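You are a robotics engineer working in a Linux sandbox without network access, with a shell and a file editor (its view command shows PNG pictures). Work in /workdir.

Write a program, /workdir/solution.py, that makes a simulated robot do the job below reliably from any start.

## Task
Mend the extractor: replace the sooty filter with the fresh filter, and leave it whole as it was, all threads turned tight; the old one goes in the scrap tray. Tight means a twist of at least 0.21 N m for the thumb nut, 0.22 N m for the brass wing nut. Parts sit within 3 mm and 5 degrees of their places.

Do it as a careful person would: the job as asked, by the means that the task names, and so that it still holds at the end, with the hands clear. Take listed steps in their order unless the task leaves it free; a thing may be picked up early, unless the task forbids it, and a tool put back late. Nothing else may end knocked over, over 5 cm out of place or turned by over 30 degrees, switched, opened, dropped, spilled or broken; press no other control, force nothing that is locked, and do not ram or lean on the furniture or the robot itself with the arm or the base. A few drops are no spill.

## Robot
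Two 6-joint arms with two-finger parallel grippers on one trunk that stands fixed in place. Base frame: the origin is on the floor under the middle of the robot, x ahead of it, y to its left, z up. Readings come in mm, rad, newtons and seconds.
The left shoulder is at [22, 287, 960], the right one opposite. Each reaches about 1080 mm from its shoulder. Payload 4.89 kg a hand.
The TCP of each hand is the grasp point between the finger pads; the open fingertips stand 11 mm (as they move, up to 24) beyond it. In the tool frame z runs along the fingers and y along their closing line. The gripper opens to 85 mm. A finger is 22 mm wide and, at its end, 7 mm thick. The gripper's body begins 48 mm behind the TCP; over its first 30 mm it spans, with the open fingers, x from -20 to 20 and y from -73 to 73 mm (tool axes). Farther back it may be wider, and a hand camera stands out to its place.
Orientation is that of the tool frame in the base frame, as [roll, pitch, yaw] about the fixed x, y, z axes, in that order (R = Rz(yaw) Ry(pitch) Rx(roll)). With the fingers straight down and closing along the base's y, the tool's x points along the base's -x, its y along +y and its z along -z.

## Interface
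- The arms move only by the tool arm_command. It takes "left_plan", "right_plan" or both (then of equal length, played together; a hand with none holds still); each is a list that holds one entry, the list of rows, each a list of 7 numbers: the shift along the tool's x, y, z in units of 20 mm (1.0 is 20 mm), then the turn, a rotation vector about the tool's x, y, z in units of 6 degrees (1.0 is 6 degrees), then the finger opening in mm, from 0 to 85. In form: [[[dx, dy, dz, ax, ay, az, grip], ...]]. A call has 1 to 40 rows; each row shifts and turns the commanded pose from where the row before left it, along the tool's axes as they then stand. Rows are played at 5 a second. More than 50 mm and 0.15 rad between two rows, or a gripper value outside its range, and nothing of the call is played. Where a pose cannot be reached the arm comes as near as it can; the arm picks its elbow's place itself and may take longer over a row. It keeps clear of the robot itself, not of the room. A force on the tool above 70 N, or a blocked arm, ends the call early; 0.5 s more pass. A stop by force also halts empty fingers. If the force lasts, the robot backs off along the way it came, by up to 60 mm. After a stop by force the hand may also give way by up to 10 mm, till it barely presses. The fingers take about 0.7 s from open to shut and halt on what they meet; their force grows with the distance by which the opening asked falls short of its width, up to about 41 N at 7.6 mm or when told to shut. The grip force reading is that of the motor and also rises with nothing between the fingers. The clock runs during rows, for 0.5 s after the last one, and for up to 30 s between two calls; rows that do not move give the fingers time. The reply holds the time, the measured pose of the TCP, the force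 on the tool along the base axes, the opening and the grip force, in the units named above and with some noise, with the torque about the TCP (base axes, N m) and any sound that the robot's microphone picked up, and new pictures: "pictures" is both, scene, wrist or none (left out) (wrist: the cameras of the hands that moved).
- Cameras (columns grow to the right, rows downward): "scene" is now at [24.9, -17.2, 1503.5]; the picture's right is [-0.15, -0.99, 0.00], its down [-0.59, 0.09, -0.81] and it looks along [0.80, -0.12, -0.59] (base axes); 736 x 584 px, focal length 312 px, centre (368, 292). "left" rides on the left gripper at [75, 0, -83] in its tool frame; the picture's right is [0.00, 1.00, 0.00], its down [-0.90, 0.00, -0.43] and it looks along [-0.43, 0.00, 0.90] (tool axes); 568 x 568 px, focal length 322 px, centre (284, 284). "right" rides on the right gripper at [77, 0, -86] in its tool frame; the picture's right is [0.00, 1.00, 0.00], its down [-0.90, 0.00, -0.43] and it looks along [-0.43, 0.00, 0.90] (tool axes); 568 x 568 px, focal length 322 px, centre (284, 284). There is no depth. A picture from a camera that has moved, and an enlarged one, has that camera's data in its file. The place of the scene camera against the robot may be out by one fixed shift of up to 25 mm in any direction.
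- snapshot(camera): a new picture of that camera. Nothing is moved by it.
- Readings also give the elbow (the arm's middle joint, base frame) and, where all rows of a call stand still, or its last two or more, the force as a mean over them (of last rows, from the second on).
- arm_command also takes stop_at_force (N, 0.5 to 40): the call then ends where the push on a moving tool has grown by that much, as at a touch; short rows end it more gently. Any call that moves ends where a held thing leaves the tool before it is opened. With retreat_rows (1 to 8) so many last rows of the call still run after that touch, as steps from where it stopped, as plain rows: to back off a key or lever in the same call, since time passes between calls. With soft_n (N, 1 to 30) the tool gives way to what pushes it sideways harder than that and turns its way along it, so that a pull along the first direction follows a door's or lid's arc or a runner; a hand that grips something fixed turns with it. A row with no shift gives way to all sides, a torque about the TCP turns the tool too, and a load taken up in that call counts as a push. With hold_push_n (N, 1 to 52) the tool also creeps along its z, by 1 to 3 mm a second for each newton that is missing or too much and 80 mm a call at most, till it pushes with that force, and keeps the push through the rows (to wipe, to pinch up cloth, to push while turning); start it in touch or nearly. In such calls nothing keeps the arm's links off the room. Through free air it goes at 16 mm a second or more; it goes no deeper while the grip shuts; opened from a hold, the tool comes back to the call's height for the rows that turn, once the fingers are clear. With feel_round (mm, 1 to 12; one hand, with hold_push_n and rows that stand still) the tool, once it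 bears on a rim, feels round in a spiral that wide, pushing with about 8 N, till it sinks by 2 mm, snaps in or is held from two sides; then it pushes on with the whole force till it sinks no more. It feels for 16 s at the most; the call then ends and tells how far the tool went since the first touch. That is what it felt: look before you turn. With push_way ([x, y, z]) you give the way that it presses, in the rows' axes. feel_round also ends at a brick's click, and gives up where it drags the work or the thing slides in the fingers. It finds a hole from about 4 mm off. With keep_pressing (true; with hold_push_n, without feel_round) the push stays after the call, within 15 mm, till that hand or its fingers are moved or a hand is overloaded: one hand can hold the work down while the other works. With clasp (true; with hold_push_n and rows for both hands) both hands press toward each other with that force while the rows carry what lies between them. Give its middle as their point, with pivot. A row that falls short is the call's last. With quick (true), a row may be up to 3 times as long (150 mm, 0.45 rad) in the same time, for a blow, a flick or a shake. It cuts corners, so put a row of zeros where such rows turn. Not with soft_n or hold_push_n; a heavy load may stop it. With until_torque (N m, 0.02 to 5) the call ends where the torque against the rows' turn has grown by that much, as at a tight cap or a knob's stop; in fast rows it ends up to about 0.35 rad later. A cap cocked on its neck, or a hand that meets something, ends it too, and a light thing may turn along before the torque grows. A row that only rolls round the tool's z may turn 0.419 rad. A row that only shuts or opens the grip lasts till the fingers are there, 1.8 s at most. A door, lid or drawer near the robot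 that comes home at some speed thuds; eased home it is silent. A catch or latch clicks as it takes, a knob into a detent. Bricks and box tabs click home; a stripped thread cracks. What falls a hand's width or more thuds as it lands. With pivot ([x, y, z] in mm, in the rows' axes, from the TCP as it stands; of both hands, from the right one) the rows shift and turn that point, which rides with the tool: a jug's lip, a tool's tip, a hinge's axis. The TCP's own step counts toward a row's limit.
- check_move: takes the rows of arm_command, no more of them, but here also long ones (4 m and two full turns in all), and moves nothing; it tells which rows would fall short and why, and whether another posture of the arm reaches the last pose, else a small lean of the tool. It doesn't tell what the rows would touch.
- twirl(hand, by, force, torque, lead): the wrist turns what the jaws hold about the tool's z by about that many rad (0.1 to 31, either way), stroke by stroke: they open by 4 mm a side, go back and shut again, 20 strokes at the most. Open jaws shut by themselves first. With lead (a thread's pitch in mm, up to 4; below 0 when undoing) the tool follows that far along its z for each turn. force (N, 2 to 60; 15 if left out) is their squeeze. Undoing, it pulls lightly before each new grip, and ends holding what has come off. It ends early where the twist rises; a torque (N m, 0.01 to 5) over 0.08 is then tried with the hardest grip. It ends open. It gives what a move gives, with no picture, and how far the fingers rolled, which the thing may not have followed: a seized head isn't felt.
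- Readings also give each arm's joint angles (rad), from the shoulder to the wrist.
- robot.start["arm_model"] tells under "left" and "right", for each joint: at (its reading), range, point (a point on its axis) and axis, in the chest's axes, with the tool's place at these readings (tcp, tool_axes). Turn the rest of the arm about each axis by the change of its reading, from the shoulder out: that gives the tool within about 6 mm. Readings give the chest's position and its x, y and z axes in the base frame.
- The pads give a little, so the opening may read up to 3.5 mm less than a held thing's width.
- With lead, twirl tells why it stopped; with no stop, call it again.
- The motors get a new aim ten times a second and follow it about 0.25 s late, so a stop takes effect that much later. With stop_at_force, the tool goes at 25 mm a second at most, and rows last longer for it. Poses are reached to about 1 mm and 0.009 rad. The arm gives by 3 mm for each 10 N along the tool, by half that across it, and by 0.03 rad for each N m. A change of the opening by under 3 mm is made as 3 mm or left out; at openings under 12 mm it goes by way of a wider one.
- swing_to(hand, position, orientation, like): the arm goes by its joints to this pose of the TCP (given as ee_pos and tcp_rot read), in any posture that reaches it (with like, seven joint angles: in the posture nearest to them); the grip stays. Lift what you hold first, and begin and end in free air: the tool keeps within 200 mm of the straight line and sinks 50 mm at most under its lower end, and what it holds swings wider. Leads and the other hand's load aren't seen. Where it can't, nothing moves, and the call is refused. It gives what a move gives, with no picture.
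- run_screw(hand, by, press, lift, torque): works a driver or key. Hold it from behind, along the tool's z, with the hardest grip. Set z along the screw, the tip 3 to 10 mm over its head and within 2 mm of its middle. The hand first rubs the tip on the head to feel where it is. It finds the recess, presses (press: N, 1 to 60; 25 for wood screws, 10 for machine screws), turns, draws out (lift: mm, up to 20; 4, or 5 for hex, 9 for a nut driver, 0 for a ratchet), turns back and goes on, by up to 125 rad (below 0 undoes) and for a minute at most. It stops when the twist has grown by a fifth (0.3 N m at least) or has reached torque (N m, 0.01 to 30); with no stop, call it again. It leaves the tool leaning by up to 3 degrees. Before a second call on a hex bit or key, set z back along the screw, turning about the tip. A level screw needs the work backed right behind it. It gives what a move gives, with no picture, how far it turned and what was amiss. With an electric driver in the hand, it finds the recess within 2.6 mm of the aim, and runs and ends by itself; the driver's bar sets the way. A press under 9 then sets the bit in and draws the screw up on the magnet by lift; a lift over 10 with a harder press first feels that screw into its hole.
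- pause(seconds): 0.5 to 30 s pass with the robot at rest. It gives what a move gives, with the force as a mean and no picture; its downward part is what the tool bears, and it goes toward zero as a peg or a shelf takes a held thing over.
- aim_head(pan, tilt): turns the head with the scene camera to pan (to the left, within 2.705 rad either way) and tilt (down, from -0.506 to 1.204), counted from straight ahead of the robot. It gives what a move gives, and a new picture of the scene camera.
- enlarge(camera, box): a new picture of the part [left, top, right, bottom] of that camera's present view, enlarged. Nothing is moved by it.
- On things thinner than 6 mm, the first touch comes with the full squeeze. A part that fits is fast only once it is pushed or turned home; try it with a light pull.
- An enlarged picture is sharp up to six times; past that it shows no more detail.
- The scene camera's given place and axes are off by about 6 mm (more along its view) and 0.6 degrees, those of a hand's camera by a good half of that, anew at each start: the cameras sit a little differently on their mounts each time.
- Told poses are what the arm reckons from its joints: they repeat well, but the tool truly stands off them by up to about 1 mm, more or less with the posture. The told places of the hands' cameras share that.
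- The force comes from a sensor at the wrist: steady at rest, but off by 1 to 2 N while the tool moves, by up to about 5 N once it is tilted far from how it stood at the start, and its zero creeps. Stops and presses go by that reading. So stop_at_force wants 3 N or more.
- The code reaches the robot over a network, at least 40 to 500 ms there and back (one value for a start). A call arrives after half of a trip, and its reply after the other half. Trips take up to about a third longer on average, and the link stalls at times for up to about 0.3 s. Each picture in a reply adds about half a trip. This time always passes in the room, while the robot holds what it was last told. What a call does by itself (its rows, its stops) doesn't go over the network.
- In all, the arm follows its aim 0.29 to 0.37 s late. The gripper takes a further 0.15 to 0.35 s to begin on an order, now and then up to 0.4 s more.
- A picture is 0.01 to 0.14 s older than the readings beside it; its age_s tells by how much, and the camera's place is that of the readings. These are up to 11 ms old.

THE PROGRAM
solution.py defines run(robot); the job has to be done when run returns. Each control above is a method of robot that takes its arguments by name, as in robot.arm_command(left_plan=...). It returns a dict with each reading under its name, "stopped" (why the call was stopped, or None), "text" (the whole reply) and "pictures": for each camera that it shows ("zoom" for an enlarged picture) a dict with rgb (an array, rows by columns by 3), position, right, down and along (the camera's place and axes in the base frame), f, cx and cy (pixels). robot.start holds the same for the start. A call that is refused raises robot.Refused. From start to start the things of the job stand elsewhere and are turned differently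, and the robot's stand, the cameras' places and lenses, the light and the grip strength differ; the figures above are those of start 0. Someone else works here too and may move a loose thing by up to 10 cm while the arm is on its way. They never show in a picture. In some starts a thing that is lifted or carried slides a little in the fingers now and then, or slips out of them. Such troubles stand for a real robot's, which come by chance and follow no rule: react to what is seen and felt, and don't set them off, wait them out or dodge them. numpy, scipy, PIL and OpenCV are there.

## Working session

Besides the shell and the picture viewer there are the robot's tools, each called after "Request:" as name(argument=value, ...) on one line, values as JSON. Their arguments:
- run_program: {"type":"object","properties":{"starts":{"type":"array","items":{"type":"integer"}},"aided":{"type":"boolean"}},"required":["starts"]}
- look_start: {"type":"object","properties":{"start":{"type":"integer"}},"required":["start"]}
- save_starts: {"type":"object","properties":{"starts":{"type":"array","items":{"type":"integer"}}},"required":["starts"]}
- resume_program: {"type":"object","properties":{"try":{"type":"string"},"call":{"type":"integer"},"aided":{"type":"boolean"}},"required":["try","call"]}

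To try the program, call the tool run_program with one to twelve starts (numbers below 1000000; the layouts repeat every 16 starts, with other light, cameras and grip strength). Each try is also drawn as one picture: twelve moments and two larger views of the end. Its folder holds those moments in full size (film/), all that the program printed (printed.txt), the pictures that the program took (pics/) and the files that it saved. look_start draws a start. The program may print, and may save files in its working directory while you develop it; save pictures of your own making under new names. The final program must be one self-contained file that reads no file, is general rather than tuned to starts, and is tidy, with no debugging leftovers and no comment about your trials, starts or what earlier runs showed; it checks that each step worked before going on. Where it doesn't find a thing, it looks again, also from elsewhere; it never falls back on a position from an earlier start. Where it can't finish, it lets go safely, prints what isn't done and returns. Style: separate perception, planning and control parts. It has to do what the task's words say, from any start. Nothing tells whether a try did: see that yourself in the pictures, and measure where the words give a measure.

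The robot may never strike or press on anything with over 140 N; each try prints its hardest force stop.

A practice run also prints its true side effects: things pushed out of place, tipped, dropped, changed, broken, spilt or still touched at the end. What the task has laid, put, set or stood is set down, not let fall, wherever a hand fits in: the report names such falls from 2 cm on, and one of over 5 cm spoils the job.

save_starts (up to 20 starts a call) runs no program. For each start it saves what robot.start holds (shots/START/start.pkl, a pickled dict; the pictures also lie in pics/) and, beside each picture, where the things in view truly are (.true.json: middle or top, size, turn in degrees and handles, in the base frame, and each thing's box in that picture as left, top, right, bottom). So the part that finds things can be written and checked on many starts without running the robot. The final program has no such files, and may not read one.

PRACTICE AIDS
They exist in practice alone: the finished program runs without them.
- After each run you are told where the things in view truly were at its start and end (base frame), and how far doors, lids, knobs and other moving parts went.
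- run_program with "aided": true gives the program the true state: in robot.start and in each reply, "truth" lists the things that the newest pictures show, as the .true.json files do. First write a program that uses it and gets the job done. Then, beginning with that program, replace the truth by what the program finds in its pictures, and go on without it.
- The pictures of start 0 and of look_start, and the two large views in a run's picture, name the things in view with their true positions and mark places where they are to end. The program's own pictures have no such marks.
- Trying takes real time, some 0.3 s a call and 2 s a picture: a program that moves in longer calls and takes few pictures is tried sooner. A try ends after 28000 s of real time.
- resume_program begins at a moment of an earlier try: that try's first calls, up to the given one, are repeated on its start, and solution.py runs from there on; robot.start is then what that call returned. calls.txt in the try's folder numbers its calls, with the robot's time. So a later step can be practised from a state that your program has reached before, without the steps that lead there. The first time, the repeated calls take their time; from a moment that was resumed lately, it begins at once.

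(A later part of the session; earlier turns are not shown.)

```bash
cd /workdir && cat src/p3_planning.py
```

```text
# =============================================================================
# Planning
# =============================================================================

SIDES = {'left': 1, 'right': -1}
UPPER_ARM, FOREARM, WRIST_LINK, HAND_LENGTH, WRIST_OFFSET, LINK_RADIUS = 425, 392, 100, 242, 134, 60
BACK_OFF = 50
CRUISE = FILTER_HEIGHT + 20  # over the bench, where someone may have moved things
LEANS = np.array([0, 8, 15, 22, 30, -20, -30, -42, -55, -63]) * DEG


def tool_axes(head, lean=0.0):
    """Fingers down, the camera towards `head`, and the hand leaning by `lean` to the camera's side."""
    return turn(Z, head) @ np.diag([1.0, -1.0, -1.0]) @ turn(Y, -lean)


def head_of(tool):
    return np.arctan2(tool[0, 1], -tool[1, 1])


def arm_base(side):
    return np.array([60.0, 420.0 * SIDES[side], 960.0])


def home(side, load=None):
    """Where a hand rests, with its load upright."""
    axes = load.pose[:3, :3].T if load else tool_axes(0)
    return pose((350, 450 * SIDES[side], 1260), turn(Z, np.pi - head_of(axes)) @ axes)


def backed(tool, distance=BACK_OFF):
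    return tool @ pose(-distance * Z)


def grip_on(kind, lean):
    """The tool's pose in the frame of a held part, with the camera over the part's x axis.

    The more the hand leans, the farther the pads' lowest corner must reach past the part's axis.
    """
    axes, low_side = tool_axes(0, lean), 1 if lean >= 0 else -1
    corner = (low_side * np.interp(abs(lean) / DEG, (0, 15, 30, 63), (11, 10.5, 4.5, -3.5)), 0, kind.floor)
    return pose(corner - axes @ (11 * low_side, 0, fingertip(kind.width)), axes)


def postures(side, tools, least_bend=0.3):
    """For tool poses: how awkward the arm is there (infinite out of reach), and points along its links."""
    along = tools[:, :3, 2]
    wrist = tools[:, :3, 3] - HAND_LENGTH * along - arm_base(side)
    far = np.maximum(np.hypot(wrist[:, 0], wrist[:, 1]), WRIST_OFFSET)
    azimuth = np.arctan2(wrist[:, 1], wrist[:, 0]) + SIDES[side] * np.arcsin(WRIST_OFFSET / far)
    out = np.c_[np.cos(azimuth), np.sin(azimuth), 0 * azimuth]
    normal = np.cross(Z, out)
    across = np.cross(along, normal)
    sine = np.linalg.norm(across, axis=1)
    across /= np.maximum(sine, 1e-9)[:, None]
    joint = wrist - WRIST_LINK * across
    ahead, up = np.sum(joint * out, 1), joint[:, 2]
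    bend = np.arccos(np.clip((ahead ** 2 + up ** 2 - UPPER_ARM ** 2 - FOREARM ** 2) / (2 * UPPER_ARM * FOREARM), -1, 1))
    shoulder = np.arctan2(ahead, up) - np.arctan2(FOREARM * np.sin(bend), UPPER_ARM + FOREARM * np.cos(bend))
    roll = np.arccos(np.clip(-np.sum(across * tools[:, :3, 0], 1), -1, 1))
    reachable = (far > 230) & (bend > least_bend) & (bend < 2.6) & (sine > 0.3) & (roll < 3.0 - least_bend / 4)
    elbow = UPPER_ARM * (np.sin(shoulder)[:, None] * out + np.cos(shoulder)[:, None] * Z)
    forearm_end = joint + SIDES[side] * WRIST_OFFSET * normal
    links = [wrist, joint] + [forearm_end + share * (elbow - forearm_end) for share in (0, 0.2, 0.4, 0.6, 0.8, 1)]
    strain = 0.3 * roll + 1.5 * np.maximum(0.8 - bend, 0)
    return np.where(reachable, strain, np.inf), np.stack(links, 1) + arm_base(side)


def tip_weights(points, opening):
    """At a grip the fingertips may come six times nearer to things than the rest of the hand."""
    return np.where(points[:, 2] > fingertip(opening) - 14, 6.0, 1.0)


def clearances(bodies, side, tools, opening, limit, load=None, gripping=False, least_bend=0.3):
    """For tool poses the least gap, up to a limit, between the arm and the bodies; minus infinity out of reach."""
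    strain, links = postures(side, tools, least_bend)
    gaps, inside = np.full(len(tools), -np.inf), np.isfinite(strain)
    points = hand_shape(opening).skin
    weights = tip_weights(points, opening) if gripping else np.ones(len(points))
    if load:
        points = np.vstack([points, apply(load.pose, load.shape.skin)])
        weights = np.r_[weights, np.ones(len(load.shape.skin))]
    bodies = [*bodies, Body(RESTING_HAND, home(next(other for other in SIDES if other != side)))]
    if inside.any():
        points = tools[inside, :3].transpose(1, 0, 2) @ np.c_[points, np.ones(len(points))].T
        hand_gaps = reduce(np.minimum, (body.nearness(points, limit) for body in bodies)) * weights
        link_gaps = reduce(np.minimum, (body.distance(links[inside]) for body in bodies)) - LINK_RADIUS
        gaps[inside] = np.minimum(hand_gaps.min(1), link_gaps.min(1))
    return gaps


def line(start, end, step=30.0, turn_step=0.12, long_way=False):
    """Tool poses in even steps after `start` up to `end`."""
    heads = head_of(start), head_of(end)
    swing = wrap(heads[1] - heads[0])
    swing -= long_way * 2 * np.pi * np.sign(swing)
    first, last = (turn(Z, -head) @ T[:3, :3] for head, T in zip(heads, (start, end)))
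    lean = Rotation.from_matrix(last @ first.T).as_rotvec()
    count = int(max(gap_between(start, end) / step, np.linalg.norm(lean + swing * Z) / turn_step)) + 1
    return [pose(start[:3, 3] + share * (end[:3, 3] - start[:3, 3]),
                 turn(Z, heads[0] + share * swing) @ turn(lean, share) @ first)
            for share in np.arange(1, count + 1) / count]


def plan_route(world, side, start, end, opening, load=None):
    """Tool poses that lead from start to end, clear of all things: straight, or up, across and down."""
    def over(T, height):
        ways = [way * (1, 1, 0) for way in (arm_base(side) - place_of(T), place_of(T) - place_of(world.housing.pose))]
        inward, outward = (way / max(np.linalg.norm(way), 1) for way in ways)
        rise = max(height - T[2, 3], 0) * Z
        return [shifted(T, rise + pull) for pull in (0, 70 * inward, 160 * inward, 40 * outward)]

    def routes_at(heights):
        found = [[start, *corners, end] for height in heights
                 for corners in itertools.product(over(start, height), over(end, height))]
        return sorted(found, key=lambda corners: sum(map(gap_between, corners, corners[1:])))

    def gaps_at(tools):
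        return clearances(bodies, side, np.array(tools), opening, 22, load, least_bend=0.12)

    def is_clear(first, last, long_way, margin):
        key = (first.tobytes(), last.tobytes(), long_way)
        if key not in checked:
            tools = np.array(line(first, last, 15, 0.06, long_way))
            checked[key] = tools, gaps_at(tools) if np.isfinite(postures(side, tools, 0.12)[0]).all() else -np.inf
        tools, gaps = checked[key]
        eased = [gap - 2 + (margin - 6) / 100 * np.linalg.norm(tools[:, :3, 3] - T[:3, 3], axis=1)
                 for T, gap in zip((start, end), end_gaps)]
        return np.all(gaps >= np.minimum(margin, np.minimum(*eased)))

    bodies, checked = world.obstacles(), {}
    end_gaps = np.maximum(gaps_at([start, end]), 0)
    carried = np.vstack([hand_shape(opening).skin] + ([apply(load.pose, load.shape.skin)] if load else []))
    cruise = world.bench_height + CRUISE - min((carried @ T[2, :3]).min() for T in (start, end))
    low, top = sorted((start[2, 3], end[2, 3]))
    routes = [[start, end]] if low > cruise or gap_between(start, end) < 30 else []
    routes += routes_at(max(top, cruise) + np.array([0, 40, 80, 130, 190, 260]))
    routes += routes_at(np.arange(max(low, cruise), top, 40))
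    for margin, long_way, corners in itertools.product((20, 8), (False, True), routes):
        legs = [(a, b, long_way and k == len(corners) // 2 - 1) for k, (a, b) in enumerate(zip(corners, corners[1:]))]
        if all(is_clear(*leg, margin) for leg in legs):
            return [T for a, b, long in legs for T in line(a, b, long_way=long) + [b]]
    raise NoWay(f'the {side} hand has no clear way')


def viewpoints(world, side, place, distance):
    """Tool poses that show a place to the hand's camera, easiest first."""
    seen_at = np.array([76, 0, -84]) + distance * turn(Y, -20 * DEG)[:, 2]
    options = [(head, lean) for lean in np.array([0, 15, 30]) * DEG for head in np.arange(12) * np.pi / 6]
    tools = np.array([pose(place, tool_axes(*option)) @ pose(-seen_at) for option in options])
    cost = postures(side, tools)[0] + np.abs(options)[:, 1]
    clear = clearances(world.obstacles(), side, tools, 85, 30) >= 30
    return [tools[k] for k in np.argsort(cost) if clear[k]]


def lift_of(world, part, part_pose):
    """How far a part is raised from a pose before it travels; one that lies may swing down as it rises."""
    free = part.kind.rise if world.is_over_seat(part, part_pose) else 30
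    return free + 12 + (1.2 if tilt_of(part_pose) > 80 * DEG else 0.1) * part.shape.size


def best_tool(world, side, part, tools, costs, lift, further_cost=lambda tool: 0, bound=np.inf):
    """The cost and index of the best tool pose at which a part can be gripped, let go and lifted."""
    bodies, best = world.obstacles(but=part), (bound, None)
    lifted = tools + (pose(lift * Z) - np.eye(4))
    usable = np.abs(tools[:, 2, 1]) < 0.3
    points = hand_shape(round(part.width)).skin
    heights = tools[usable, 2, :3] @ points.T + tools[usable, 2, 3:] - world.bench_height
    usable[usable] = (heights * tip_weights(points, round(part.width))).min(1) >= 4
    costs = np.where(usable, costs, np.inf) + np.max([postures(side, T)[0] for T in (tools, backed(tools), lifted)], 0)
    for k in np.argsort(costs)[:150]:
        if costs[k] >= best[0] - 0.2:
            break
        gap = np.inf
        for poses, opening in (([backed(tools[k], distance) for distance in (0, BACK_OFF / 2, BACK_OFF)], part.opening),
                               ([tools[k], (tools[k] + lifted[k]) / 2, lifted[k]], round(part.width))):
            if gap >= 4:
                gap = min(gap, 12, *clearances(bodies, side, np.array(poses), opening, 12, gripping=True))
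        if gap >= 4:
            best = min(best, (costs[k] + (12 - gap) / 16 + further_cost(tools[k]), k), key=lambda option: option[0])
    return best


@dataclass
class Goals:
    """Poses to choose from, such as those in which a part may be left, with a cost for each."""
    poses: np.ndarray
    costs: np.ndarray

    def without(self, shunned):
        """The goals that are unlike all the shunned poses."""
        keep = np.ones(len(self.costs), bool)
        for T in shunned:
            keep &= (np.abs(self.poses - T)[:, :3] > (0.3, 0.3, 0.3, 50)).any((1, 2))
        return Goals(self.poses[keep], self.costs[keep])


def all_round(T, count=24):
    return [T @ upright((0, 0, 0), angle) for angle in np.arange(count) * 2 * np.pi / count]


def seat_goals(world, part):
    seat = world.seat_of(part)
    poses = np.array(all_round(seat, {COWL_KIND: 1, WING_KIND: 72}.get(part.kind, 24)))
    if part.kind is not WING_KIND:
        return Goals(poses, np.zeros(len(poses)))
    window = plan_window(world, replace(part, pose=seat, raised=0), -1)
    holds = np.array([min(map(window.hold, yaw_of(T) - SEATING)) for T in poses])
    return Goals(poses[holds > -5 * DEG], -5 * np.minimum(holds[holds > -5 * DEG], 20 * DEG))


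def tray_goals(world):
    return Goals(np.array(all_round(shifted(world.tray.pose, TRAY_FLOOR * Z))), np.zeros(24))


def attitudes(part):
    """How a part may be left on the bench, with costs: upright, or if it has tipped over, as little tilted as may be."""
    if not part.is_tipped:
        return [(np.eye(4), 0)]
    now = tilt_of(part.pose) / DEG
    rolls = np.arange(12) * np.pi / 6 if now > 160 else [np.arctan2(part.pose[2, 1], -part.pose[2, 0])]
    yaw = 0 if part.shape.size < 60 else -rolls[0]
    tilts = [(tilt, tilt / 40) for tilt in part.kind.tumble.tilts if tilt < now - 25] + [(now, 6)]
    return [(upright((0, 0, 0), yaw) @ part.shape.resting(tilt * DEG, roll), cost) for tilt, cost in tilts for roll in rolls]


def parking_goals(world, part, reserved=()):
    """Places on the bare bench, well away from its edge and from other things."""
    frame, shape = world.bench.frame, part.shape
    foot = shape.skin[shape.skin[:, 2] < 12]
    foot = foot[::max(1, len(foot) // 40)] * (1, 1, 0) + 8 * Z
    places = disc(420, 20)
    places = places[(places[:, 1] < -70) & (world.bench.room_at(apply(frame, places)) > 30)]
    large, found = shape.size > 60, []
    for yaw in np.array([-45, 0, 45, 90]) * DEG if large else (0,):
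        points = apply(frame, places[:, None] + foot @ turn(Z, yaw).T)
        room = world.bench.room_at(points).min(1)
        gaps = np.array([body.distance(points).min(1) for body in [*world.things(but=part), *world.zones(), *reserved]])
        from_filter = np.linalg.norm(apply(frame, places) - place_of(world.new_filter.pose), axis=1)
        cost = (np.linalg.norm(places, axis=1) / 600 - np.minimum(room, 55) / 40 - np.minimum(gaps.min(0), 70) / 40
                - np.minimum(from_filter, 300 if large else 150) / 100)
        worth = np.where((room > 10) & (gaps.min(0) > 12), -cost, -np.inf)
        found += [(cost[k], frame @ upright(places[k], yaw)) for k in peaks(worth, places, 25, 25 if large else 70)]
    if not found:
        raise Trouble(f'there is no room on the bench for the {part.name}')
    found.sort(key=lambda option: option[0])
    spots = [(T, cost) for cost, spot in found for T in all_round(spot, 2 if large else 12)]
    options = [(T @ attitude, cost + extra) for attitude, extra in attitudes(part) for T, cost in spots]
    return Goals(*map(np.array, zip(*options)))


def plan_placing(world, side, part, in_hand, goals):
    """The cost of the best goal for a part that is held so, and that goal or None."""
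    if not len(goals.poses):
        return np.inf, None
    tools = pose(2 * Z) @ goals.poses @ inverse(in_hand)
    cost, k = best_tool(world, side, part, tools, goals.costs - goals.costs.min(), lift_of(world, part, goals.poses[0]))
    return cost, None if k is None else goals.poses[k]


def standing_grips(part):
    """Tool poses round a part that stands, with costs. A wing nut is taken by its tips only where nothing else fits."""
    turns = [(angle, 0) for angle in range(0, 360, 15)]
    if part.kind is WING_KIND:
        turns = [(angle + half, cost) for angle, cost in ((-12, 0), (0, 0), (12, 0), (90, 3)) for half in (0, 180)]
    return [(part.pose @ upright((0, 0, 0), angle * DEG) @ grip_on(part.kind, lean), cost + 1.5 * abs(lean))
            for lean in LEANS for angle, cost in turns]


def lying_grips(part, bench_height):
    """Tool poses round a part that has tipped over, with costs."""
    is_upside_down = tilt_of(part.pose) > 160 * DEG
    ahead = part.pose[:2, 0 if is_upside_down else 2]
    heads = np.arctan2(ahead[1], ahead[0]) + np.arange(0, 360, 30 if is_upside_down else 180) * DEG
    waist, floor, found = apply(part.pose, part.kind.tumble.waist * Z), max(part.bottom, bench_height) + 1.5, []
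    for head, lean in itertools.product(heads, LEANS):
        axes = tool_axes(head, lean)
        tip = waist + 9 * axes[:, 2]
        tip[2] = max(tip[2], floor + 11 * abs(np.sin(lean)))
        found.append((pose(tip - fingertip(part.width) * axes[:, 2], axes), 1.5 * abs(lean)))
    return found


def plan_grasp(world, part, goals, shunned=()):
    """The side and the tool pose with which a part is best taken to one of the goals, or None."""
    def cost_of_placing(side, tool):
        if clearances([part], side, tool[None], part.opening, 4, gripping=True)[0] < 4:
            return np.inf
        return plan_placing(world, side, part, inverse(tool) @ part.pose, goals)[0]

    grips = lying_grips(part, world.bench_height) if part.is_tipped else standing_grips(part)
    options, best, bound = Goals(*map(np.array, zip(*grips))).without(shunned), None, np.inf
    for side in SIDES:
        bound, k = best_tool(world, side, part, options.poses, options.costs, lift_of(world, part, part.pose),
                             partial(cost_of_placing, side), bound)
        best = best if k is None else (side, options.poses[k])
    return best


# How far a wing nut's wings lead the fingers' closing line: with the pads flat on the hub they
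# have play between two angles; held by their tips they take a twist that grows with the lead.
HUB_DRIVE, HUB_PLAY = 68 * DEG, 110 * DEG
TIP_LEAST, TIP_FIRM, TIP_MOST = -14 * DEG, 15 * DEG, 35 * DEG
SEATING = np.array([5, 35]) * DEG  # a wing nut comes tight within this range past its whole turns


@dataclass
class Window:
    """The range of headings in which a hand can turn a nut. `way` is 1 to undo it and -1 to do it up."""
    side: str
    grip: np.ndarray
    way: int
    start: float
    width: float
    entry: float = 0.0

    def tool(self, place, angle):
        """The tool's pose on a nut, at an angle from the window's start."""
        return upright(place, self.start + self.way * angle) @ self.grip

    def wing_angle(self, yaw):
        return (self.way * (yaw - self.start - np.pi / 2) - TIP_LEAST) % np.pi + TIP_LEAST

    def hold(self, yaw):
        """How well (above 0) the hand can put a firm twist on wings that stand so."""
        angle = self.wing_angle(yaw)
        return max(min(a - TIP_FIRM, HUB_DRIVE + self.width - 6 * DEG - a) for a in (angle, angle + np.pi))

    def stroke(self, yaw, near_seat):
        """First and last angle of the next stroke on a wing nut, and where its wings will then be."""
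        angle = self.wing_angle(yaw)
        if near_seat and angle + np.pi < HUB_DRIVE + self.width - 10 * DEG:
            angle += np.pi
        elif angle > HUB_PLAY + self.width - 8 * DEG:
            angle -= np.pi
        if angle >= TIP_MOST:
            first, last = min(max(angle - HUB_PLAY, 0), self.width), self.width
            lead = max(angle - first, HUB_DRIVE)
        else:
            first = 0 if near_seat else max(angle - 10 * DEG, 0)
            lead = angle - first
            last = min(self.width, 28 * DEG) if near_seat and lead < 4 * DEG else self.width
        return first, last, yaw + self.way * (last + lead - angle)


def longest_run(flags):
    """Start and length of the longest run of true flags round a circle."""
    best, length = (0, 0), 0
    for k, flag in enumerate(np.r_[flags, flags]):
        length = length + 1 if flag else 0
        best = max(best, (k + 1 - length, min(length, len(flags))), key=lambda run: run[1])
    return best


def plan_window(world, nut, way, firm_yaws=()):
    """The best window in which to turn a nut; a wing nut should take a firm twist at the given yaws."""
    bodies, step = world.obstacles(but=nut), 2 * DEG
    seat = place_of(nut.pose) * (1, 1, 0) + world.seat_of(nut)[2, 3] * Z
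    enough = 114 * DEG if nut.kind is WING_KIND else np.pi
    best, best_worth = None, -np.inf
    for lean, side in itertools.product(sorted(LEANS, key=abs), SIDES):
        if enough - 0.3 * abs(lean) < best_worth:
            continue
        grip = grip_on(nut.kind, lean)
        tools = np.array(all_round(pose(seat), 180)) @ grip
        strain = postures(side, tools + (pose((nut.kind.lead + 4) * Z) - np.eye(4)), 0.22)[0]
        usable = np.isfinite(strain)
        for opening in (nut.kind.opening, round(nut.kind.width)):
            usable[usable] = clearances(bodies, side, tools[usable], opening, 3, gripping=True, least_bend=0.22) >= 3
        first, count = longest_run(usable)
        kept = min(count, round(enough / step) + 1)
        if kept < 20:
            continue
        run = min(((k + np.arange(kept)) % 180 for k in range(first, first + count - kept + 1)),
                  key=lambda indices: strain[indices].max())[::way]
        window = Window(side, grip, way, run[0] * step, (kept - 1) * step)
        hold = min((window.hold(yaw) for yaw in firm_yaws), default=1)
        worth = (window.width - 0.3 * abs(lean) - 0.1 * strain[run].max()
                 + 3 * min(hold - 8 * DEG, 0) + 8 * min(window.width - 60 * DEG, 0))
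        if worth > best_worth:
            off_middle = np.abs(np.arange(kept) - kept / 2) * step
            _, k = best_tool(world, side, nut, tools[run], off_middle, lift_of(world, nut, nut.pose))
            if k is not None:
                best, best_worth, window.entry = window, worth, k * step
    if best is None:
        raise Trouble(f'no hand can turn the {nut.name}')
    return best
```

```bash
cd /workdir && cat src/p4_control.py
```

```text
# =============================================================================
# Control
# =============================================================================

class Arm:
    """One arm: its readings, its camera, what it holds, and its motions."""

    def __init__(self, robot, side):
        self.robot, self.side = robot, side
        self.opening = self.last_opening = 85
        self.part = self.load = None
        self.note(robot.start)
        self.aim = self.pose
        self.camera = Camera(robot, self)

    def note(self, reply):
        def reading(name):
            return np.array(reply[f'{self.side}_{name}'], float)

        self.pose = pose(reading('ee_pos'), Rotation.from_euler('xyz', reading('tcp_rot')).as_matrix())
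        self.force = reading('mean force' if f'{self.side}_mean force' in reply else 'wrist_force')
        self.torque, self.width = reading('torque'), float(reading('grip_width'))

    def play(self, poses, opening=None, **options):
        """Pass through poses, one to a row. Returns why the robot stopped early, or None."""
        self.opening = self.opening if opening is None else opening
        self.last_opening = self.opening or self.last_opening
        for first in range(0, len(poses), 40):
            rows = []
            for T in poses[first:first + 40]:
                step = inverse(self.aim) @ T
                shift = step[:3, 3].round(1)
                rows.append([*shift / 20, *Rotation.from_matrix(step[:3, :3]).as_rotvec() / (6 * DEG), self.opening])
                self.aim = pose(apply(self.aim, shift), T[:3, :3])
            reply = self.robot.arm_command(**{f'{self.side}_plan': [np.array(rows).tolist()]}, **options)
            self.note(reply)
            if reply['stopped'] or 'short' in reply['text'] or 'hold_push_n' in options:
                self.aim = self.pose
            if self.part and self.width < self.part.kind.width - 6:
                part = self.let_go_of('lost')
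                raise Trouble(f'the {part.name} slipped out of the fingers')
            if reply['stopped']:
                return reply['stopped']
        return None

    def follow(self, poses, opening=None, **options):
        """Play poses from where the unloaded tool truly is, and come to rest."""
        self.aim = self.pose
        return self.play(poses + poses[-1:], opening, **options)

    def move(self, target, step=30.0, **options):
        return self.follow(line(self.pose, target, step), **options)

    def grip(self, opening):
        self.play([self.aim] * 3, opening)

    def take(self, part, part_pose):
        self.part, self.load = part, Body(part.shape, inverse(self.pose) @ part_pose)
        part.state = 'held'

    def let_go_of(self, state):
        part = self.part
        part.pose, part.state = self.pose @ self.load.pose, state
        self.part = self.load = None
        return part

    def lower(self, tool, catch, depth):
        """Go down till a touch, slowly from the height `catch` over a pose to `depth` below it. Returns the height."""
        if self.pose[2, 3] < tool[2, 3] + catch + 8 or not self.move(shifted(tool, (catch + 5) * Z), 5, stop_at_force=8):
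            if not self.move(shifted(tool, -depth * Z), 2, stop_at_force=4):
                return -np.inf
        return self.pose[2, 3] - tool[2, 3]

    def feel_in(self, width):
        """Press a held part down; unless it then slides over its pins, feel round till it does."""
        top, down = self.pose[2, 3], (-self.pose[2, :3]).tolist()
        self.play([self.aim] * 12, hold_push_n=9, push_way=down)
        if self.pose[2, 3] > top - 4:
            self.play([self.aim] * 2, hold_push_n=6, push_way=down, feel_round=width)


TWIST_NOISE = 0.15  # the most by which a single reading of the twist is off


class Turner:
    """Turns a nut stroke by stroke, with a hand that stands round it with open fingers."""

    def __init__(self, world, arm, nut, window):
        self.world, self.arm, self.nut, self.window = world, arm, nut, window
        self.pivot, self.angle = place_of(nut.pose)[:2], window.entry
        self.pace = np.interp(abs(window.grip[2, 0]), (0.3, 0.8), (1, 0.35))  # a leaning hand swings wide
        self.idle_readings, self.resists = [], False
        self.expected_yaw, self.stalls = yaw_of(nut.pose), -1

    def tool(self, angle, climb=0.0):
        deeper = min(self.nut.raised, 2)
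        return self.window.tool((*self.pivot, self.nut.pose[2, 3] + climb - deeper), angle)

    def swing(self, angle, step, opening, rest=0, **options):
        """Turn the hand to an angle. Returns whether that was cut short."""
        count = int(abs(angle - self.angle) / step) + 1
        climb = 0 if opening else self.window.way * (angle - self.angle) * PITCH / (2 * np.pi)
        poses = [self.tool(self.angle + share * (angle - self.angle), share * climb)
                 for share in np.arange(1 if opening or self.arm.opening == 0 else 0, count + 1) / count]
        stopped = self.arm.play(poses + poses[-1:] * rest, opening, **options)
        turned = self.window.way * (head_of(self.arm.pose) - self.window.start) - angle
        self.angle = angle + wrap(turned + np.pi / 2) - np.pi / 2 if stopped else angle
        if stopped and not any(word in stopped for word in ('left the tool', 'twist', 'torque')):
            raise Trouble(f'the hand met something beside the {self.nut.name}')
        return bool(stopped)

    def reading(self):
        return np.array([self.arm.force, self.arm.torque]) @ self.arm.pose[:3, :3]

    def effort(self):
        """The force on the hand, and the twist that it puts on the nut."""
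        force, torque = (self.reading() - np.mean(self.idle_readings[-6:], 0)) @ self.arm.pose[:3, :3].T
        lever = (place_of(self.arm.pose) - (*self.pivot, 0)) / 1000
        return force, -self.window.way * (torque + np.cross(lever, force))[2]

    def count(self, angle):
        """Note that the nut has turned by an angle."""
        nut = self.nut
        raised = np.clip(nut.raised + angle * PITCH / (2 * np.pi), 0, nut.kind.lead)
        nut.pose, nut.raised = shifted(swung(nut.pose, place_of(nut.pose), angle), (raised - nut.raised) * Z), raised

    def look_at_wings(self):
        seen = look_at(self.arm.camera, self.nut, self.world.things(but=self.nut), 6)
        yaw = self.expected_yaw + (0 if seen is None else wrap(yaw_of(seen) - self.expected_yaw, np.pi))
        turned = wrap(yaw - yaw_of(self.nut.pose))
        self.count(turned)
        self.stalls = self.stalls + 1 if self.window.way * turned < 5 * DEG else 0

    def centre_on_thread(self, first):
        """Shift the pivot the way that eases the sideways force after a stroke, but not so far as to drag the work."""
        along, later = (turn(Z, self.window.start + self.window.way * angle)[:2, 0] for angle in (first, self.angle))
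        strain = 4.0 * (np.eye(2) - np.outer(later, along))
        step = np.linalg.solve(strain.T @ strain + 16 * np.eye(2), strain.T @ self.effort()[0][:2])
        offset = self.pivot + np.clip(step, -0.7, 0.7) - self.nut.pose[:2, 3]
        self.pivot = self.nut.pose[:2, 3] + offset / max(np.linalg.norm(offset) / 1.5, 1)

    def open_and_swing(self, angle):
        if self.arm.opening == 0:
            self.arm.play([self.tool(self.angle)] * 3, self.nut.kind.opening)
        self.swing(angle, 22 * DEG * self.pace, self.nut.kind.opening, quick=True)

    def stroke(self, drive):
        """Open, go back, shut, and turn by `drive`, which is given the stroke's last angle."""
        arm, kind = self.arm, self.nut.kind
        arm.play([self.tool(self.angle)] * 3, kind.opening)
        self.idle_readings.append(self.reading())
        if gap_between(arm.aim, arm.pose) > 1.2:
            arm.aim = arm.pose
        first, last = 0, self.window.width
        if kind is WING_KIND:
            self.look_at_wings()
            near_seat = self.nut.raised < (0.6 if self.window.way < 0 else 0.1)
            first, last, self.expected_yaw = self.window.stroke(yaw_of(self.nut.pose), near_seat)
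        self.open_and_swing(first)
        drive(last)
        if arm.width < 2:
            raise Trouble(f'the grip on the {self.nut.name} failed')
        if kind is WING_KIND:
            self.expected_yaw -= self.window.way * (last - self.angle)
        else:
            self.count(self.window.way * (self.angle - first))
        if self.angle == last and abs(self.effort()[1]) < TWIST_NOISE:
            self.centre_on_thread(first)

    def spin(self, last):
        """Turn at one go; when doing the nut up, only till it resists."""
        options = {'until_torque': 0.2} if self.window.way < 0 else {}
        self.resists = self.swing(last, 8 * DEG * self.pace, 0, 3, **options) or self.effort()[1] > TWIST_NOISE

    def nip(self, last):
        """Turn in small steps till the nut bears a firm twist, and note the most that it surely bore."""
        nut, twists = self.nut, []
        self.swing(self.angle, DEG, 0, 3)
        while True:
            twists.append(self.effort()[1])
            nut.twist = max(nut.twist, sum(twists[-3:]) / 3, twists[-1] - TWIST_NOISE)
            if nut.twist >= nut.kind.firm or self.angle >= last:
                return
            self.swing(min(self.angle + 4 * DEG, last), 5 * DEG, 0)

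    def comes_off(self):
        """Pull lightly; a nut that is off its thread stays in the hand, and is lifted clear."""
        arm, nut, tool = self.arm, self.nut, self.tool(self.angle)
        if arm.play([shifted(tool, z * Z) for z in (1, 2, 3, 4, 5, 6, 8, 10, 12)], stop_at_force=4.5):
            arm.play(line(arm.aim, tool, 2))
            return False
        arm.take(nut, arm.pose @ inverse(tool) @ upright((*self.pivot, nut.pose[2, 3]), self.expected_yaw))
        arm.play([self.tool(self.angle + share * (self.window.entry - self.angle), 12 + 10 * share)
                  for share in np.linspace(0, 1, 16)])
        return True

    def stroke_limit(self):
        return int(10 * 2 * np.pi / (0.7 * self.window.width))

    def undo(self):
        nut = self.nut
        for _ in range(self.stroke_limit()):
            self.stroke(self.spin)
            on_hub = abs(self.arm.width - nut.kind.width) < 3
            if on_hub and nut.raised > nut.kind.lead - 0.3 and self.comes_off():
                return
            if self.stalls > 2:
                break
        raise Trouble(f'the {nut.name} does not come off')

    def do_up(self):
        nut, hard_strokes = self.nut, 0
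        for _ in range(self.stroke_limit()):
            self.stroke(self.nip if nut.raised < (2.5 if self.resists else 0.5) else self.spin)
            hard_strokes += nut.twist > 0.2
            if nut.twist >= nut.kind.firm or hard_strokes > 4 or self.stalls > 3:
                break
        if nut.twist < nut.kind.tight + 0.05:
            raise Trouble(f'the {nut.name} does not come tight')


class Hands:
    """What the two arms can do with the things of the world."""

    def __init__(self, robot):
        self.arms = {side: Arm(robot, side) for side in SIDES}
        self.scene = Camera(robot)
        self.world = None

    def holder_of(self, part):
        return next((arm for arm in self.arms.values() if arm.part is part), None)

    def travel(self, arm, target, opening=None):
        for other in self.arms.values():
            if other is not arm and gap_between(target, home(arm.side)) > 1:
                self.rest(other)
        width = round(max(arm.width, opening or 0))
        route = plan_route(self.world, arm.side, arm.pose, target, min(width, 85), arm.load)
        if arm.follow(route, opening) or gap_between(arm.pose, target) > 12:
            raise Trouble(f'the {arm.side} hand was held up on its way')

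    def gets_to(self, arm, target, opening=None):
        """Travel to a pose, unless there is no clear way to it."""
        with suppress(NoWay):
            self.travel(arm, target, opening)
            return True
        return False

    def rest(self, arm):
        if gap_between(arm.pose, home(arm.side)) > 20:
            self.travel(arm, home(arm.side, arm.load))

    def in_sight(self, arm, but):
        """The known things that may hide another from a hand's camera."""
        return self.world.things(but) + ([Body(arm.load.shape, arm.pose @ arm.load.pose)] if arm.load else [])

    def vantages(self, arm, place, radius):
        """Yield one hand's camera after another that shows the surroundings of a place."""
        if not arm.part:
            yield arm.camera
        lookers = sorted((other for other in self.arms.values() if not other.part), key=lambda other: other is not arm)
        around = [turn(Z, angle)[:, 0] for angle in np.arange(5) * 0.4 * np.pi]
        for count, spot in enumerate([place] + [place + 0.6 * radius * way for way in around]):
            for looker in lookers:
                tools = viewpoints(self.world, looker.side, spot, 340)[:3]
                if tools and self.gets_to(looker, tools[count % len(tools)], 85):
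                    yield looker.camera
                    break

    def find(self, body, arm, radius, name):
        """Where a standing thing is, within a radius of its last known place."""
        world, sought, riders = self.world, body, []
        if body is world.housing:
            riders = world.mounted_parts
            sought = Body(CLOSED_EXTRACTOR if world.cowl in riders else HOUSING, body.pose)
        for camera in self.vantages(arm, body.middle, radius):
            found = hunt(camera, sought, [other for other in world.things(but=body) if other not in riders], radius)
            if found is not None:
                return found
        raise Trouble(f'the {name} is nowhere to be seen')

    def locate(self, part, arm):
        """Find a part that has gone astray near where it was last: on its pins, or wherever it has fallen."""
        world = self.world
        for camera in self.vantages(arm, np.append(part.middle[:2], world.bench_height + DECK / 2), 200):
            others = self.in_sight(arm, but=part)
            seen = look_at_seat(camera, part, world.seat_of(part), others) if world.is_over_seat(part, part.pose) else None
            if seen is None:
                seen = hunt_fallen(camera, part, world.bench_height, others, 200)
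            if seen is not None:
                part.pose = seen
                part.state = 'fallen' if part.is_tipped or part.bottom > world.bench_height + TRAY_FLOOR / 2 else 'loose'
                return
        raise Trouble(f'the {part.name} is nowhere to be seen')

    def confirm(self, body, arm, name):
        """Look at a thing from where the hand is. False if it is not where it was thought to be."""
        world = self.world
        found = look_at(arm.camera, body, self.in_sight(arm, but=body))
        agrees = found is not None and body.agrees_with(found)
        if body in world.mounted_parts and not agrees:
            self.confirm(world.housing, arm, 'housing')
        elif found is None and body in world.parts:
            body.state = 'lost'
            self.locate(body, arm)
        elif found is None:
            found = self.find(body, arm, 130, name)
        if body is world.housing:
            world.move_housing(found)
        elif found is not None:
            body.pose = found
        return agrees

    def approach(self, arm, part, grip):
        """Bring open fingers from just behind a part round it. False if it is not where it was thought to be."""
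        if not self.confirm(part, arm, part.name):
            return False
        arm.move(backed(part.pose @ grip, 30), 10)
        if arm.move(part.pose @ grip, 4, stop_at_force=5):
            raise Trouble(f'the fingers met something at the {part.name}')
        seen = look_at(arm.camera, part, self.world.things(but=part), 6)
        if seen is None or gap_between(seen, part.pose) > (15 if part.may_roll else 4):
            self.draw_back(arm)
            return False
        part.pose = seen
        return True

    def draw_back(self, arm):
        arm.move(backed(arm.pose), 12)

    def pick(self, part, goals):
        """Take a part in a grip that suits the goals, and lift it free. Returns the arm, or None if no grip suits."""
        world, cut_off = self.world, []
        for _ in range(8):
            plan = plan_grasp(world, part, goals(), cut_off)
            if plan is None:
                return None
            arm, grip = self.arms[plan[0]], inverse(part.pose) @ plan[1]
            if not self.gets_to(arm, backed(plan[1]), part.opening):
                cut_off.append(plan[1])
            elif self.approach(arm, part, grip):
                break
        else:
            raise Trouble(f'the {part.name} is not found again where it was seen')
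        arm.move(part.pose @ grip, 4)
        arm.grip(0)
        if not part.kind.width - 4 < arm.width < part.kind.tumble.width + 4:
            raise Trouble(f'the grip on the {part.name} failed')
        state, tool = part.state, arm.aim
        arm.take(part, arm.pose @ inverse(grip))
        if arm.play(line(tool, shifted(tool, lift_of(world, part, part.pose) * Z), 5), stop_at_force=14):
            arm.move(tool, 4, stop_at_force=8)
            arm.let_go_of('screwed' if part.kind.tight and world.is_over_seat(part, part.pose) else state)
            raise Trouble(f'the {part.name} sticks')
        if part.is_tipped:
            self.check_load(arm)
        return arm

    def check_load(self, arm):
        """See how the held part sits now. False if it has slid; a small change may as well be an error of sight."""
        is_unwieldy = arm.part.is_tipped and arm.part.kind is COWL_KIND
        seen = look_at_load(arm.camera, arm.load, (100 if is_unwieldy else 20) * DEG)
        if seen is None:
            return True
        change = place_of(seen) - place_of(arm.load.pose)
        is_small = np.linalg.norm(change) < 3 and tilt_of(inverse(arm.load.pose) @ seen) < 3 * DEG
        arm.load = Body(arm.load.shape, shifted(seen, -change / 2) if is_small else seen)
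        return is_small

    def hover(self, arm, goals, target=None):
        """Carry the held part over a goal, which lies in or on the target if one is given. Returns the goal."""
        cut_off = []
        for _ in range(8):
            _, goal = plan_placing(self.world, arm.side, arm.part, arm.load.pose, goals().without(cut_off))
            if goal is None:
                raise Trouble(f'the {arm.side} hand cannot bring the {arm.part.name} to its place')
            above = pose(lift_of(self.world, arm.part, goal) * Z)
            if not self.gets_to(arm, above @ goal @ inverse(arm.load.pose)):
                cut_off.append(goal)
                continue
            if not self.check_load(arm):
                continue
            if target:
                on_target = inverse(target.pose) @ goal
                if not self.confirm(target, arm, f'place for the {arm.part.name}'):
                    continue
                goal = target.pose @ on_target
            arm.move(above @ goal @ inverse(arm.load.pose), 10)
            return goal
        raise Trouble(f'the place for the {arm.part.name} is not found again where it was seen')

    def release(self, arm, state, part_pose):
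        opening, part = arm.part.opening, arm.let_go_of(state)
        part.pose = part_pose
        arm.grip(opening)
        self.draw_back(arm)
        if tilt_of(part_pose) > DEG:
            part.state = 'lost'
            return self.locate(part, arm)
        seen = look_at(arm.camera, part, self.world.things(but=part))
        if seen is None or gap_between(seen, part_pose) > 4:
            part.state = 'lost'
            raise Trouble(f'the {part.name} did not stay where it was put')
        part.pose = seen

    def set_down(self, arm, goals, target=None):
        goal, above = self.hover(arm, goals, target), arm.pose
        if abs(arm.lower(goal @ inverse(arm.load.pose), 4, 7)) > 7:
            arm.move(above, 8)
            raise Trouble(f'the {arm.part.name} found no footing')
        self.release(arm, 'loose', goal)

    def put_on(self, arm):
        """Lower the held part over its pin or pins on the extractor, after a last look from just above them."""
        def tool(height=0.0):
            return shifted(world.housing.pose @ on_housing @ inverse(arm.load.pose), height * Z)

        world, part, kind = self.world, arm.part, arm.part.kind
        on_housing = inverse(world.housing.pose) @ self.hover(arm, partial(seat_goals, world, part))
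        top, height, caught = arm.pose[2, 3], np.inf, kind.lead + min((kind.rim - kind.lead) / 2 + 1, 7)
        if top > tool(kind.rim + 20)[2, 3] and not arm.move(tool(kind.rim + 12), 5, stop_at_force=8):
            self.check_load(arm)
        seen = look_at(arm.camera, world.housing, self.in_sight(arm, but=world.housing))
        if seen is not None and arm.pose[2, 3] < tool(kind.rim + 20)[2, 3]:
            world.move_housing(seen)
            arm.move(tool(arm.pose[2, 3] - tool()[2, 3]), 10, stop_at_force=8)
            height = arm.lower(tool(), kind.rim, 5 - kind.lead)
        if min(caught, 8) < height < kind.rim + 6:
            arm.feel_in(6 if kind is COWL_KIND else 4)
            height = arm.pose[2, 3] - tool()[2, 3]
        if not kind.lead - 5 < height < caught:
            arm.move(shifted(arm.pose, (top - arm.pose[2, 3]) * Z), 5)
            if height == np.inf:
                world.move_housing(self.find(world.housing, arm, 130, 'housing'))
            raise Trouble(f'the {part.name} did not go on')
        part.raised, felt = kind.lead, (arm.pose - tool())[:2, 3]
        self.release(arm, 'seated', shifted(world.housing.pose @ on_housing, (*felt, kind.lead)))

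    def turner(self, nut, way):
        """Bring a hand round a nut that sits on its thread."""
        for _ in range(4):
            yaw, firm_yaws = yaw_of(nut.pose), []
            if nut.kind is WING_KIND and nut.raised < 0.5:
                firm_yaws = [yaw, yaw + way * 10 * DEG]
            elif nut.kind is WING_KIND and way < 0:
                firm_yaws = yaw - 2 * np.pi * nut.raised / PITCH - SEATING
            window = plan_window(self.world, nut, way, firm_yaws)
            arm, tool = self.arms[window.side], window.tool(place_of(nut.pose), window.entry)
            self.travel(arm, backed(tool), nut.opening)
            if self.approach(arm, nut, inverse(nut.pose) @ tool):
                arm.move(window.tool(place_of(nut.pose), window.entry), 4)
                nut.state = 'screwed'
                return Turner(self.world, arm, nut, window)
        nut.state = 'lost'
        raise Trouble(f'the {nut.name} is not found on its thread')

    def turn_nut(self, nut, way):
        """Undo a nut and keep it in the hand (way 1), or do it up tight (way -1). Returns the arm."""
        turner = self.turner(nut, way)
        try:
            turner.undo() if way > 0 else turner.do_up()
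        finally:
            if nut.state == 'screwed':
                turner.open_and_swing(turner.window.entry)
                self.draw_back(turner.arm)
        return turner.arm

    def open_and_leave(self, arm):
        arm.grip(arm.last_opening)
        self.draw_back(arm)

    def recover(self):
        """After a failed step: get the empty hands clear, and find what has gone astray."""
        for arm in self.arms.values():
            if not arm.part and gap_between(arm.pose, home(arm.side)) > 20:
                self.open_and_leave(arm)
        for part in self.world.parts:
            if part.state == 'lost':
                self.locate(part, min(self.arms.values(), key=lambda arm: gap_between(arm.pose, part.pose)))
```

```bash
cd /workdir && cat src/p5_job.py && cat dev/sub.py && awk 'length>120{print FILENAME": "FNR": "length}' src/*.py
```

```text
# =============================================================================
# The job
# =============================================================================

USUAL_WORK_PLACE = np.array([680.0, 0.0, 900.0])
ATTEMPTS = 8


class Job:
    def __init__(self, robot):
        self.hands = Hands(robot)
        self.world = None
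        self.reserved = []
        self.troubles = (Trouble, robot.Refused)

    def find_extractor(self):
        """Roughly, with the head camera."""
        scene = self.hands.scene
        for count, angle in enumerate(np.array([0, 0, 35, -35, 70, -70]) * DEG):
            guess = upright(turn(Z, angle) @ USUAL_WORK_PLACE)
            if count:
                scene.aim(place_of(guess))
            found = hunt(scene, Body(CLOSED_EXTRACTOR, guess), [], 400, 50)
            if found is not None:
                faces_robot = found[:2, 1] @ found[:2, 3] > 0
                return found if faces_robot else found @ upright((0, 0, 0), np.pi)
        raise Trouble('the extractor is nowhere to be seen')

    def measure_extractor(self, arm):
        """Closely, with a hand's camera, which is calibrated on the way."""
        world = self.world
        extractor = Body(CLOSED_EXTRACTOR, world.housing.pose)
        for tool in viewpoints(world, arm.side, extractor.middle, 350)[:4]:
            if self.hands.gets_to(arm, tool, 85) and arm.camera.calibrate():
                found = hunt(arm.camera, extractor, [], 60, 20)
                if found is not None:
                    return world.place_housing(found)
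        raise Trouble(f'the {arm.side} camera does not show the extractor')

    def survey(self):
        hands = self.hands
        for arm in hands.arms.values():
            arm.move(home(arm.side))
        rough = self.find_extractor()
        world = self.world = hands.world = World(rough)
        for arm in hands.arms.values():
            self.measure_extractor(arm)
            hands.rest(arm)
        frame = world.housing.pose
        hands.scene.shift = hands.scene.shift + place_of(frame) - place_of(rough)
        world.bench = Bench(hands.scene.view(place_of(frame), 480), frame)
        tray, world.new_filter.pose = Body(TRAY, frame), frame
        for body, name in ((tray, 'scrap tray'), (world.new_filter, 'fresh filter')):
            found = hunt(hands.scene, body, world.things(), 420)
            body.pose = hands.find(body, hands.arms['left'], 420, name) if found is None else found
            world.tray = tray
        world.new_filter.state = 'loose'
        self.reserved = [Body(COWL, parking_goals(world, world.cowl).poses[0])]

    def get(self, part, goals):
        """Have a part in a hand that can take it to one of the goals; if none can, move it to a better place first."""
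        hands, world = self.hands, self.world
        arm = hands.holder_of(part)
        if not part.is_tipped:
            arm = arm or (hands.turn_nut(part, 1) if part.state == 'screwed' else hands.pick(part, goals))
        if arm and not part.is_tipped and plan_placing(world, arm.side, part, arm.load.pose, goals())[1] is not None:
            return arm
        elsewhere = partial(parking_goals, world, part, [*self.reserved, Body(part.shape, part.pose)])
        arm = arm or hands.pick(part, elsewhere)
        if arm:
            hands.set_down(arm, elsewhere)
        elif part not in world.mounted_parts:
            part.state = 'lost'
        raise Trouble(f'no hand could take the {part.name} straight to its place')

    def park(self, part):
        """Take a part off the extractor and set it on the bench."""
        if part is self.world.cowl:
            self.reserved = []
        if part.state != 'loose':
            goals = partial(parking_goals, self.world, part, self.reserved)
            self.hands.set_down(self.get(part, goals), goals)

    def scrap(self, part):
        is_down = part.state == 'loose' or part.state == 'fallen' and part.is_tipped
        if not (is_down and self.world.is_in_tray(part)):
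            goals = partial(tray_goals, self.world)
            self.hands.set_down(self.get(part, goals), goals, self.world.tray)

    def fit(self, part):
        if part.state not in ('seated', 'screwed'):
            self.hands.put_on(self.get(part, partial(seat_goals, self.world, part)))

    def tighten(self, nut):
        self.fit(nut)
        self.hands.turn_nut(nut, -1)
        print(f'The {nut.name} is tight: it bore {nut.twist:.2f} N m.')

    def plan_steps(self):
        world = self.world
        steps = [(self.park, part) for part in (*world.wing_nuts, world.cowl, world.thumb_nut, world.lid)]
        steps.append((self.scrap, world.old_filter))
        for part in (world.new_filter, world.lid, world.thumb_nut, world.cowl, *world.wing_nuts[::-1]):
            steps.append((self.tighten if part.kind.tight else self.fit, part))
        return steps

    def insist(self, step, part):
        """Do a step; after trouble put things in order and try it again."""
        for attempt in range(1, ATTEMPTS + 1):
            try:
                if attempt > 1:
                    self.hands.recover()
                return step(part)
            except self.troubles as trouble:
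                if attempt == ATTEMPTS:
                    raise
                print(f'Trying again: {trouble}.')

    def leave(self):
        """Set down what is still held, and take both hands away."""
        hands = self.hands
        for arm in hands.arms.values():
            with suppress(*self.troubles):
                if arm.part:
                    hands.set_down(arm, partial(parking_goals, self.world, arm.part))
                elif arm.opening == 0:
                    hands.open_and_leave(arm)
            with suppress(*self.troubles):
                hands.rest(arm)

    def do(self):
        steps = None
        try:
            self.survey()
            steps = self.plan_steps()
            while steps:
                self.insist(*steps[0])
                steps.pop(0)
            print('The filter is replaced and the extractor is closed.')
        except self.troubles as trouble:
            left = ', '.join(f'{step.__name__} the {part.name}' for step, part in steps) if steps else 'the whole job'
            print(f'Stopped: {trouble}. Not done: {left}.')
        if self.world:
            self.leave()


def run(robot):
    Job(robot).do()
def sub(f,*pairs):
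    f='/workdir/'+f
    s=open(f).read()
    for a,b in pairs:
        assert s.count(a)>=1,(f,a)
        s=s.replace(a,b)
    open(f,'w').write(s)
def between(f,a,b,new):
    f='/workdir/'+f
    s=open(f).read(); i=s.index(a); j=s.index(b,i) if b else len(s)
    open(f,'w').write(s[:i]+new+s[j:])
src/p2_perception.py: 118: 123
src/p2_perception.py: 310: 124
src/p2_perception.py: 326: 124
src/p2_perception.py: 345: 122
src/p2_perception.py: 351: 125
src/p2_perception.py: 385: 124
src/p3_planning.py: 219: 121
src/p3_planning.py: 226: 125
src/p4_control.py: 71: 121
src/p4_control.py: 289: 123
src/p4_control.py: 294: 121
```

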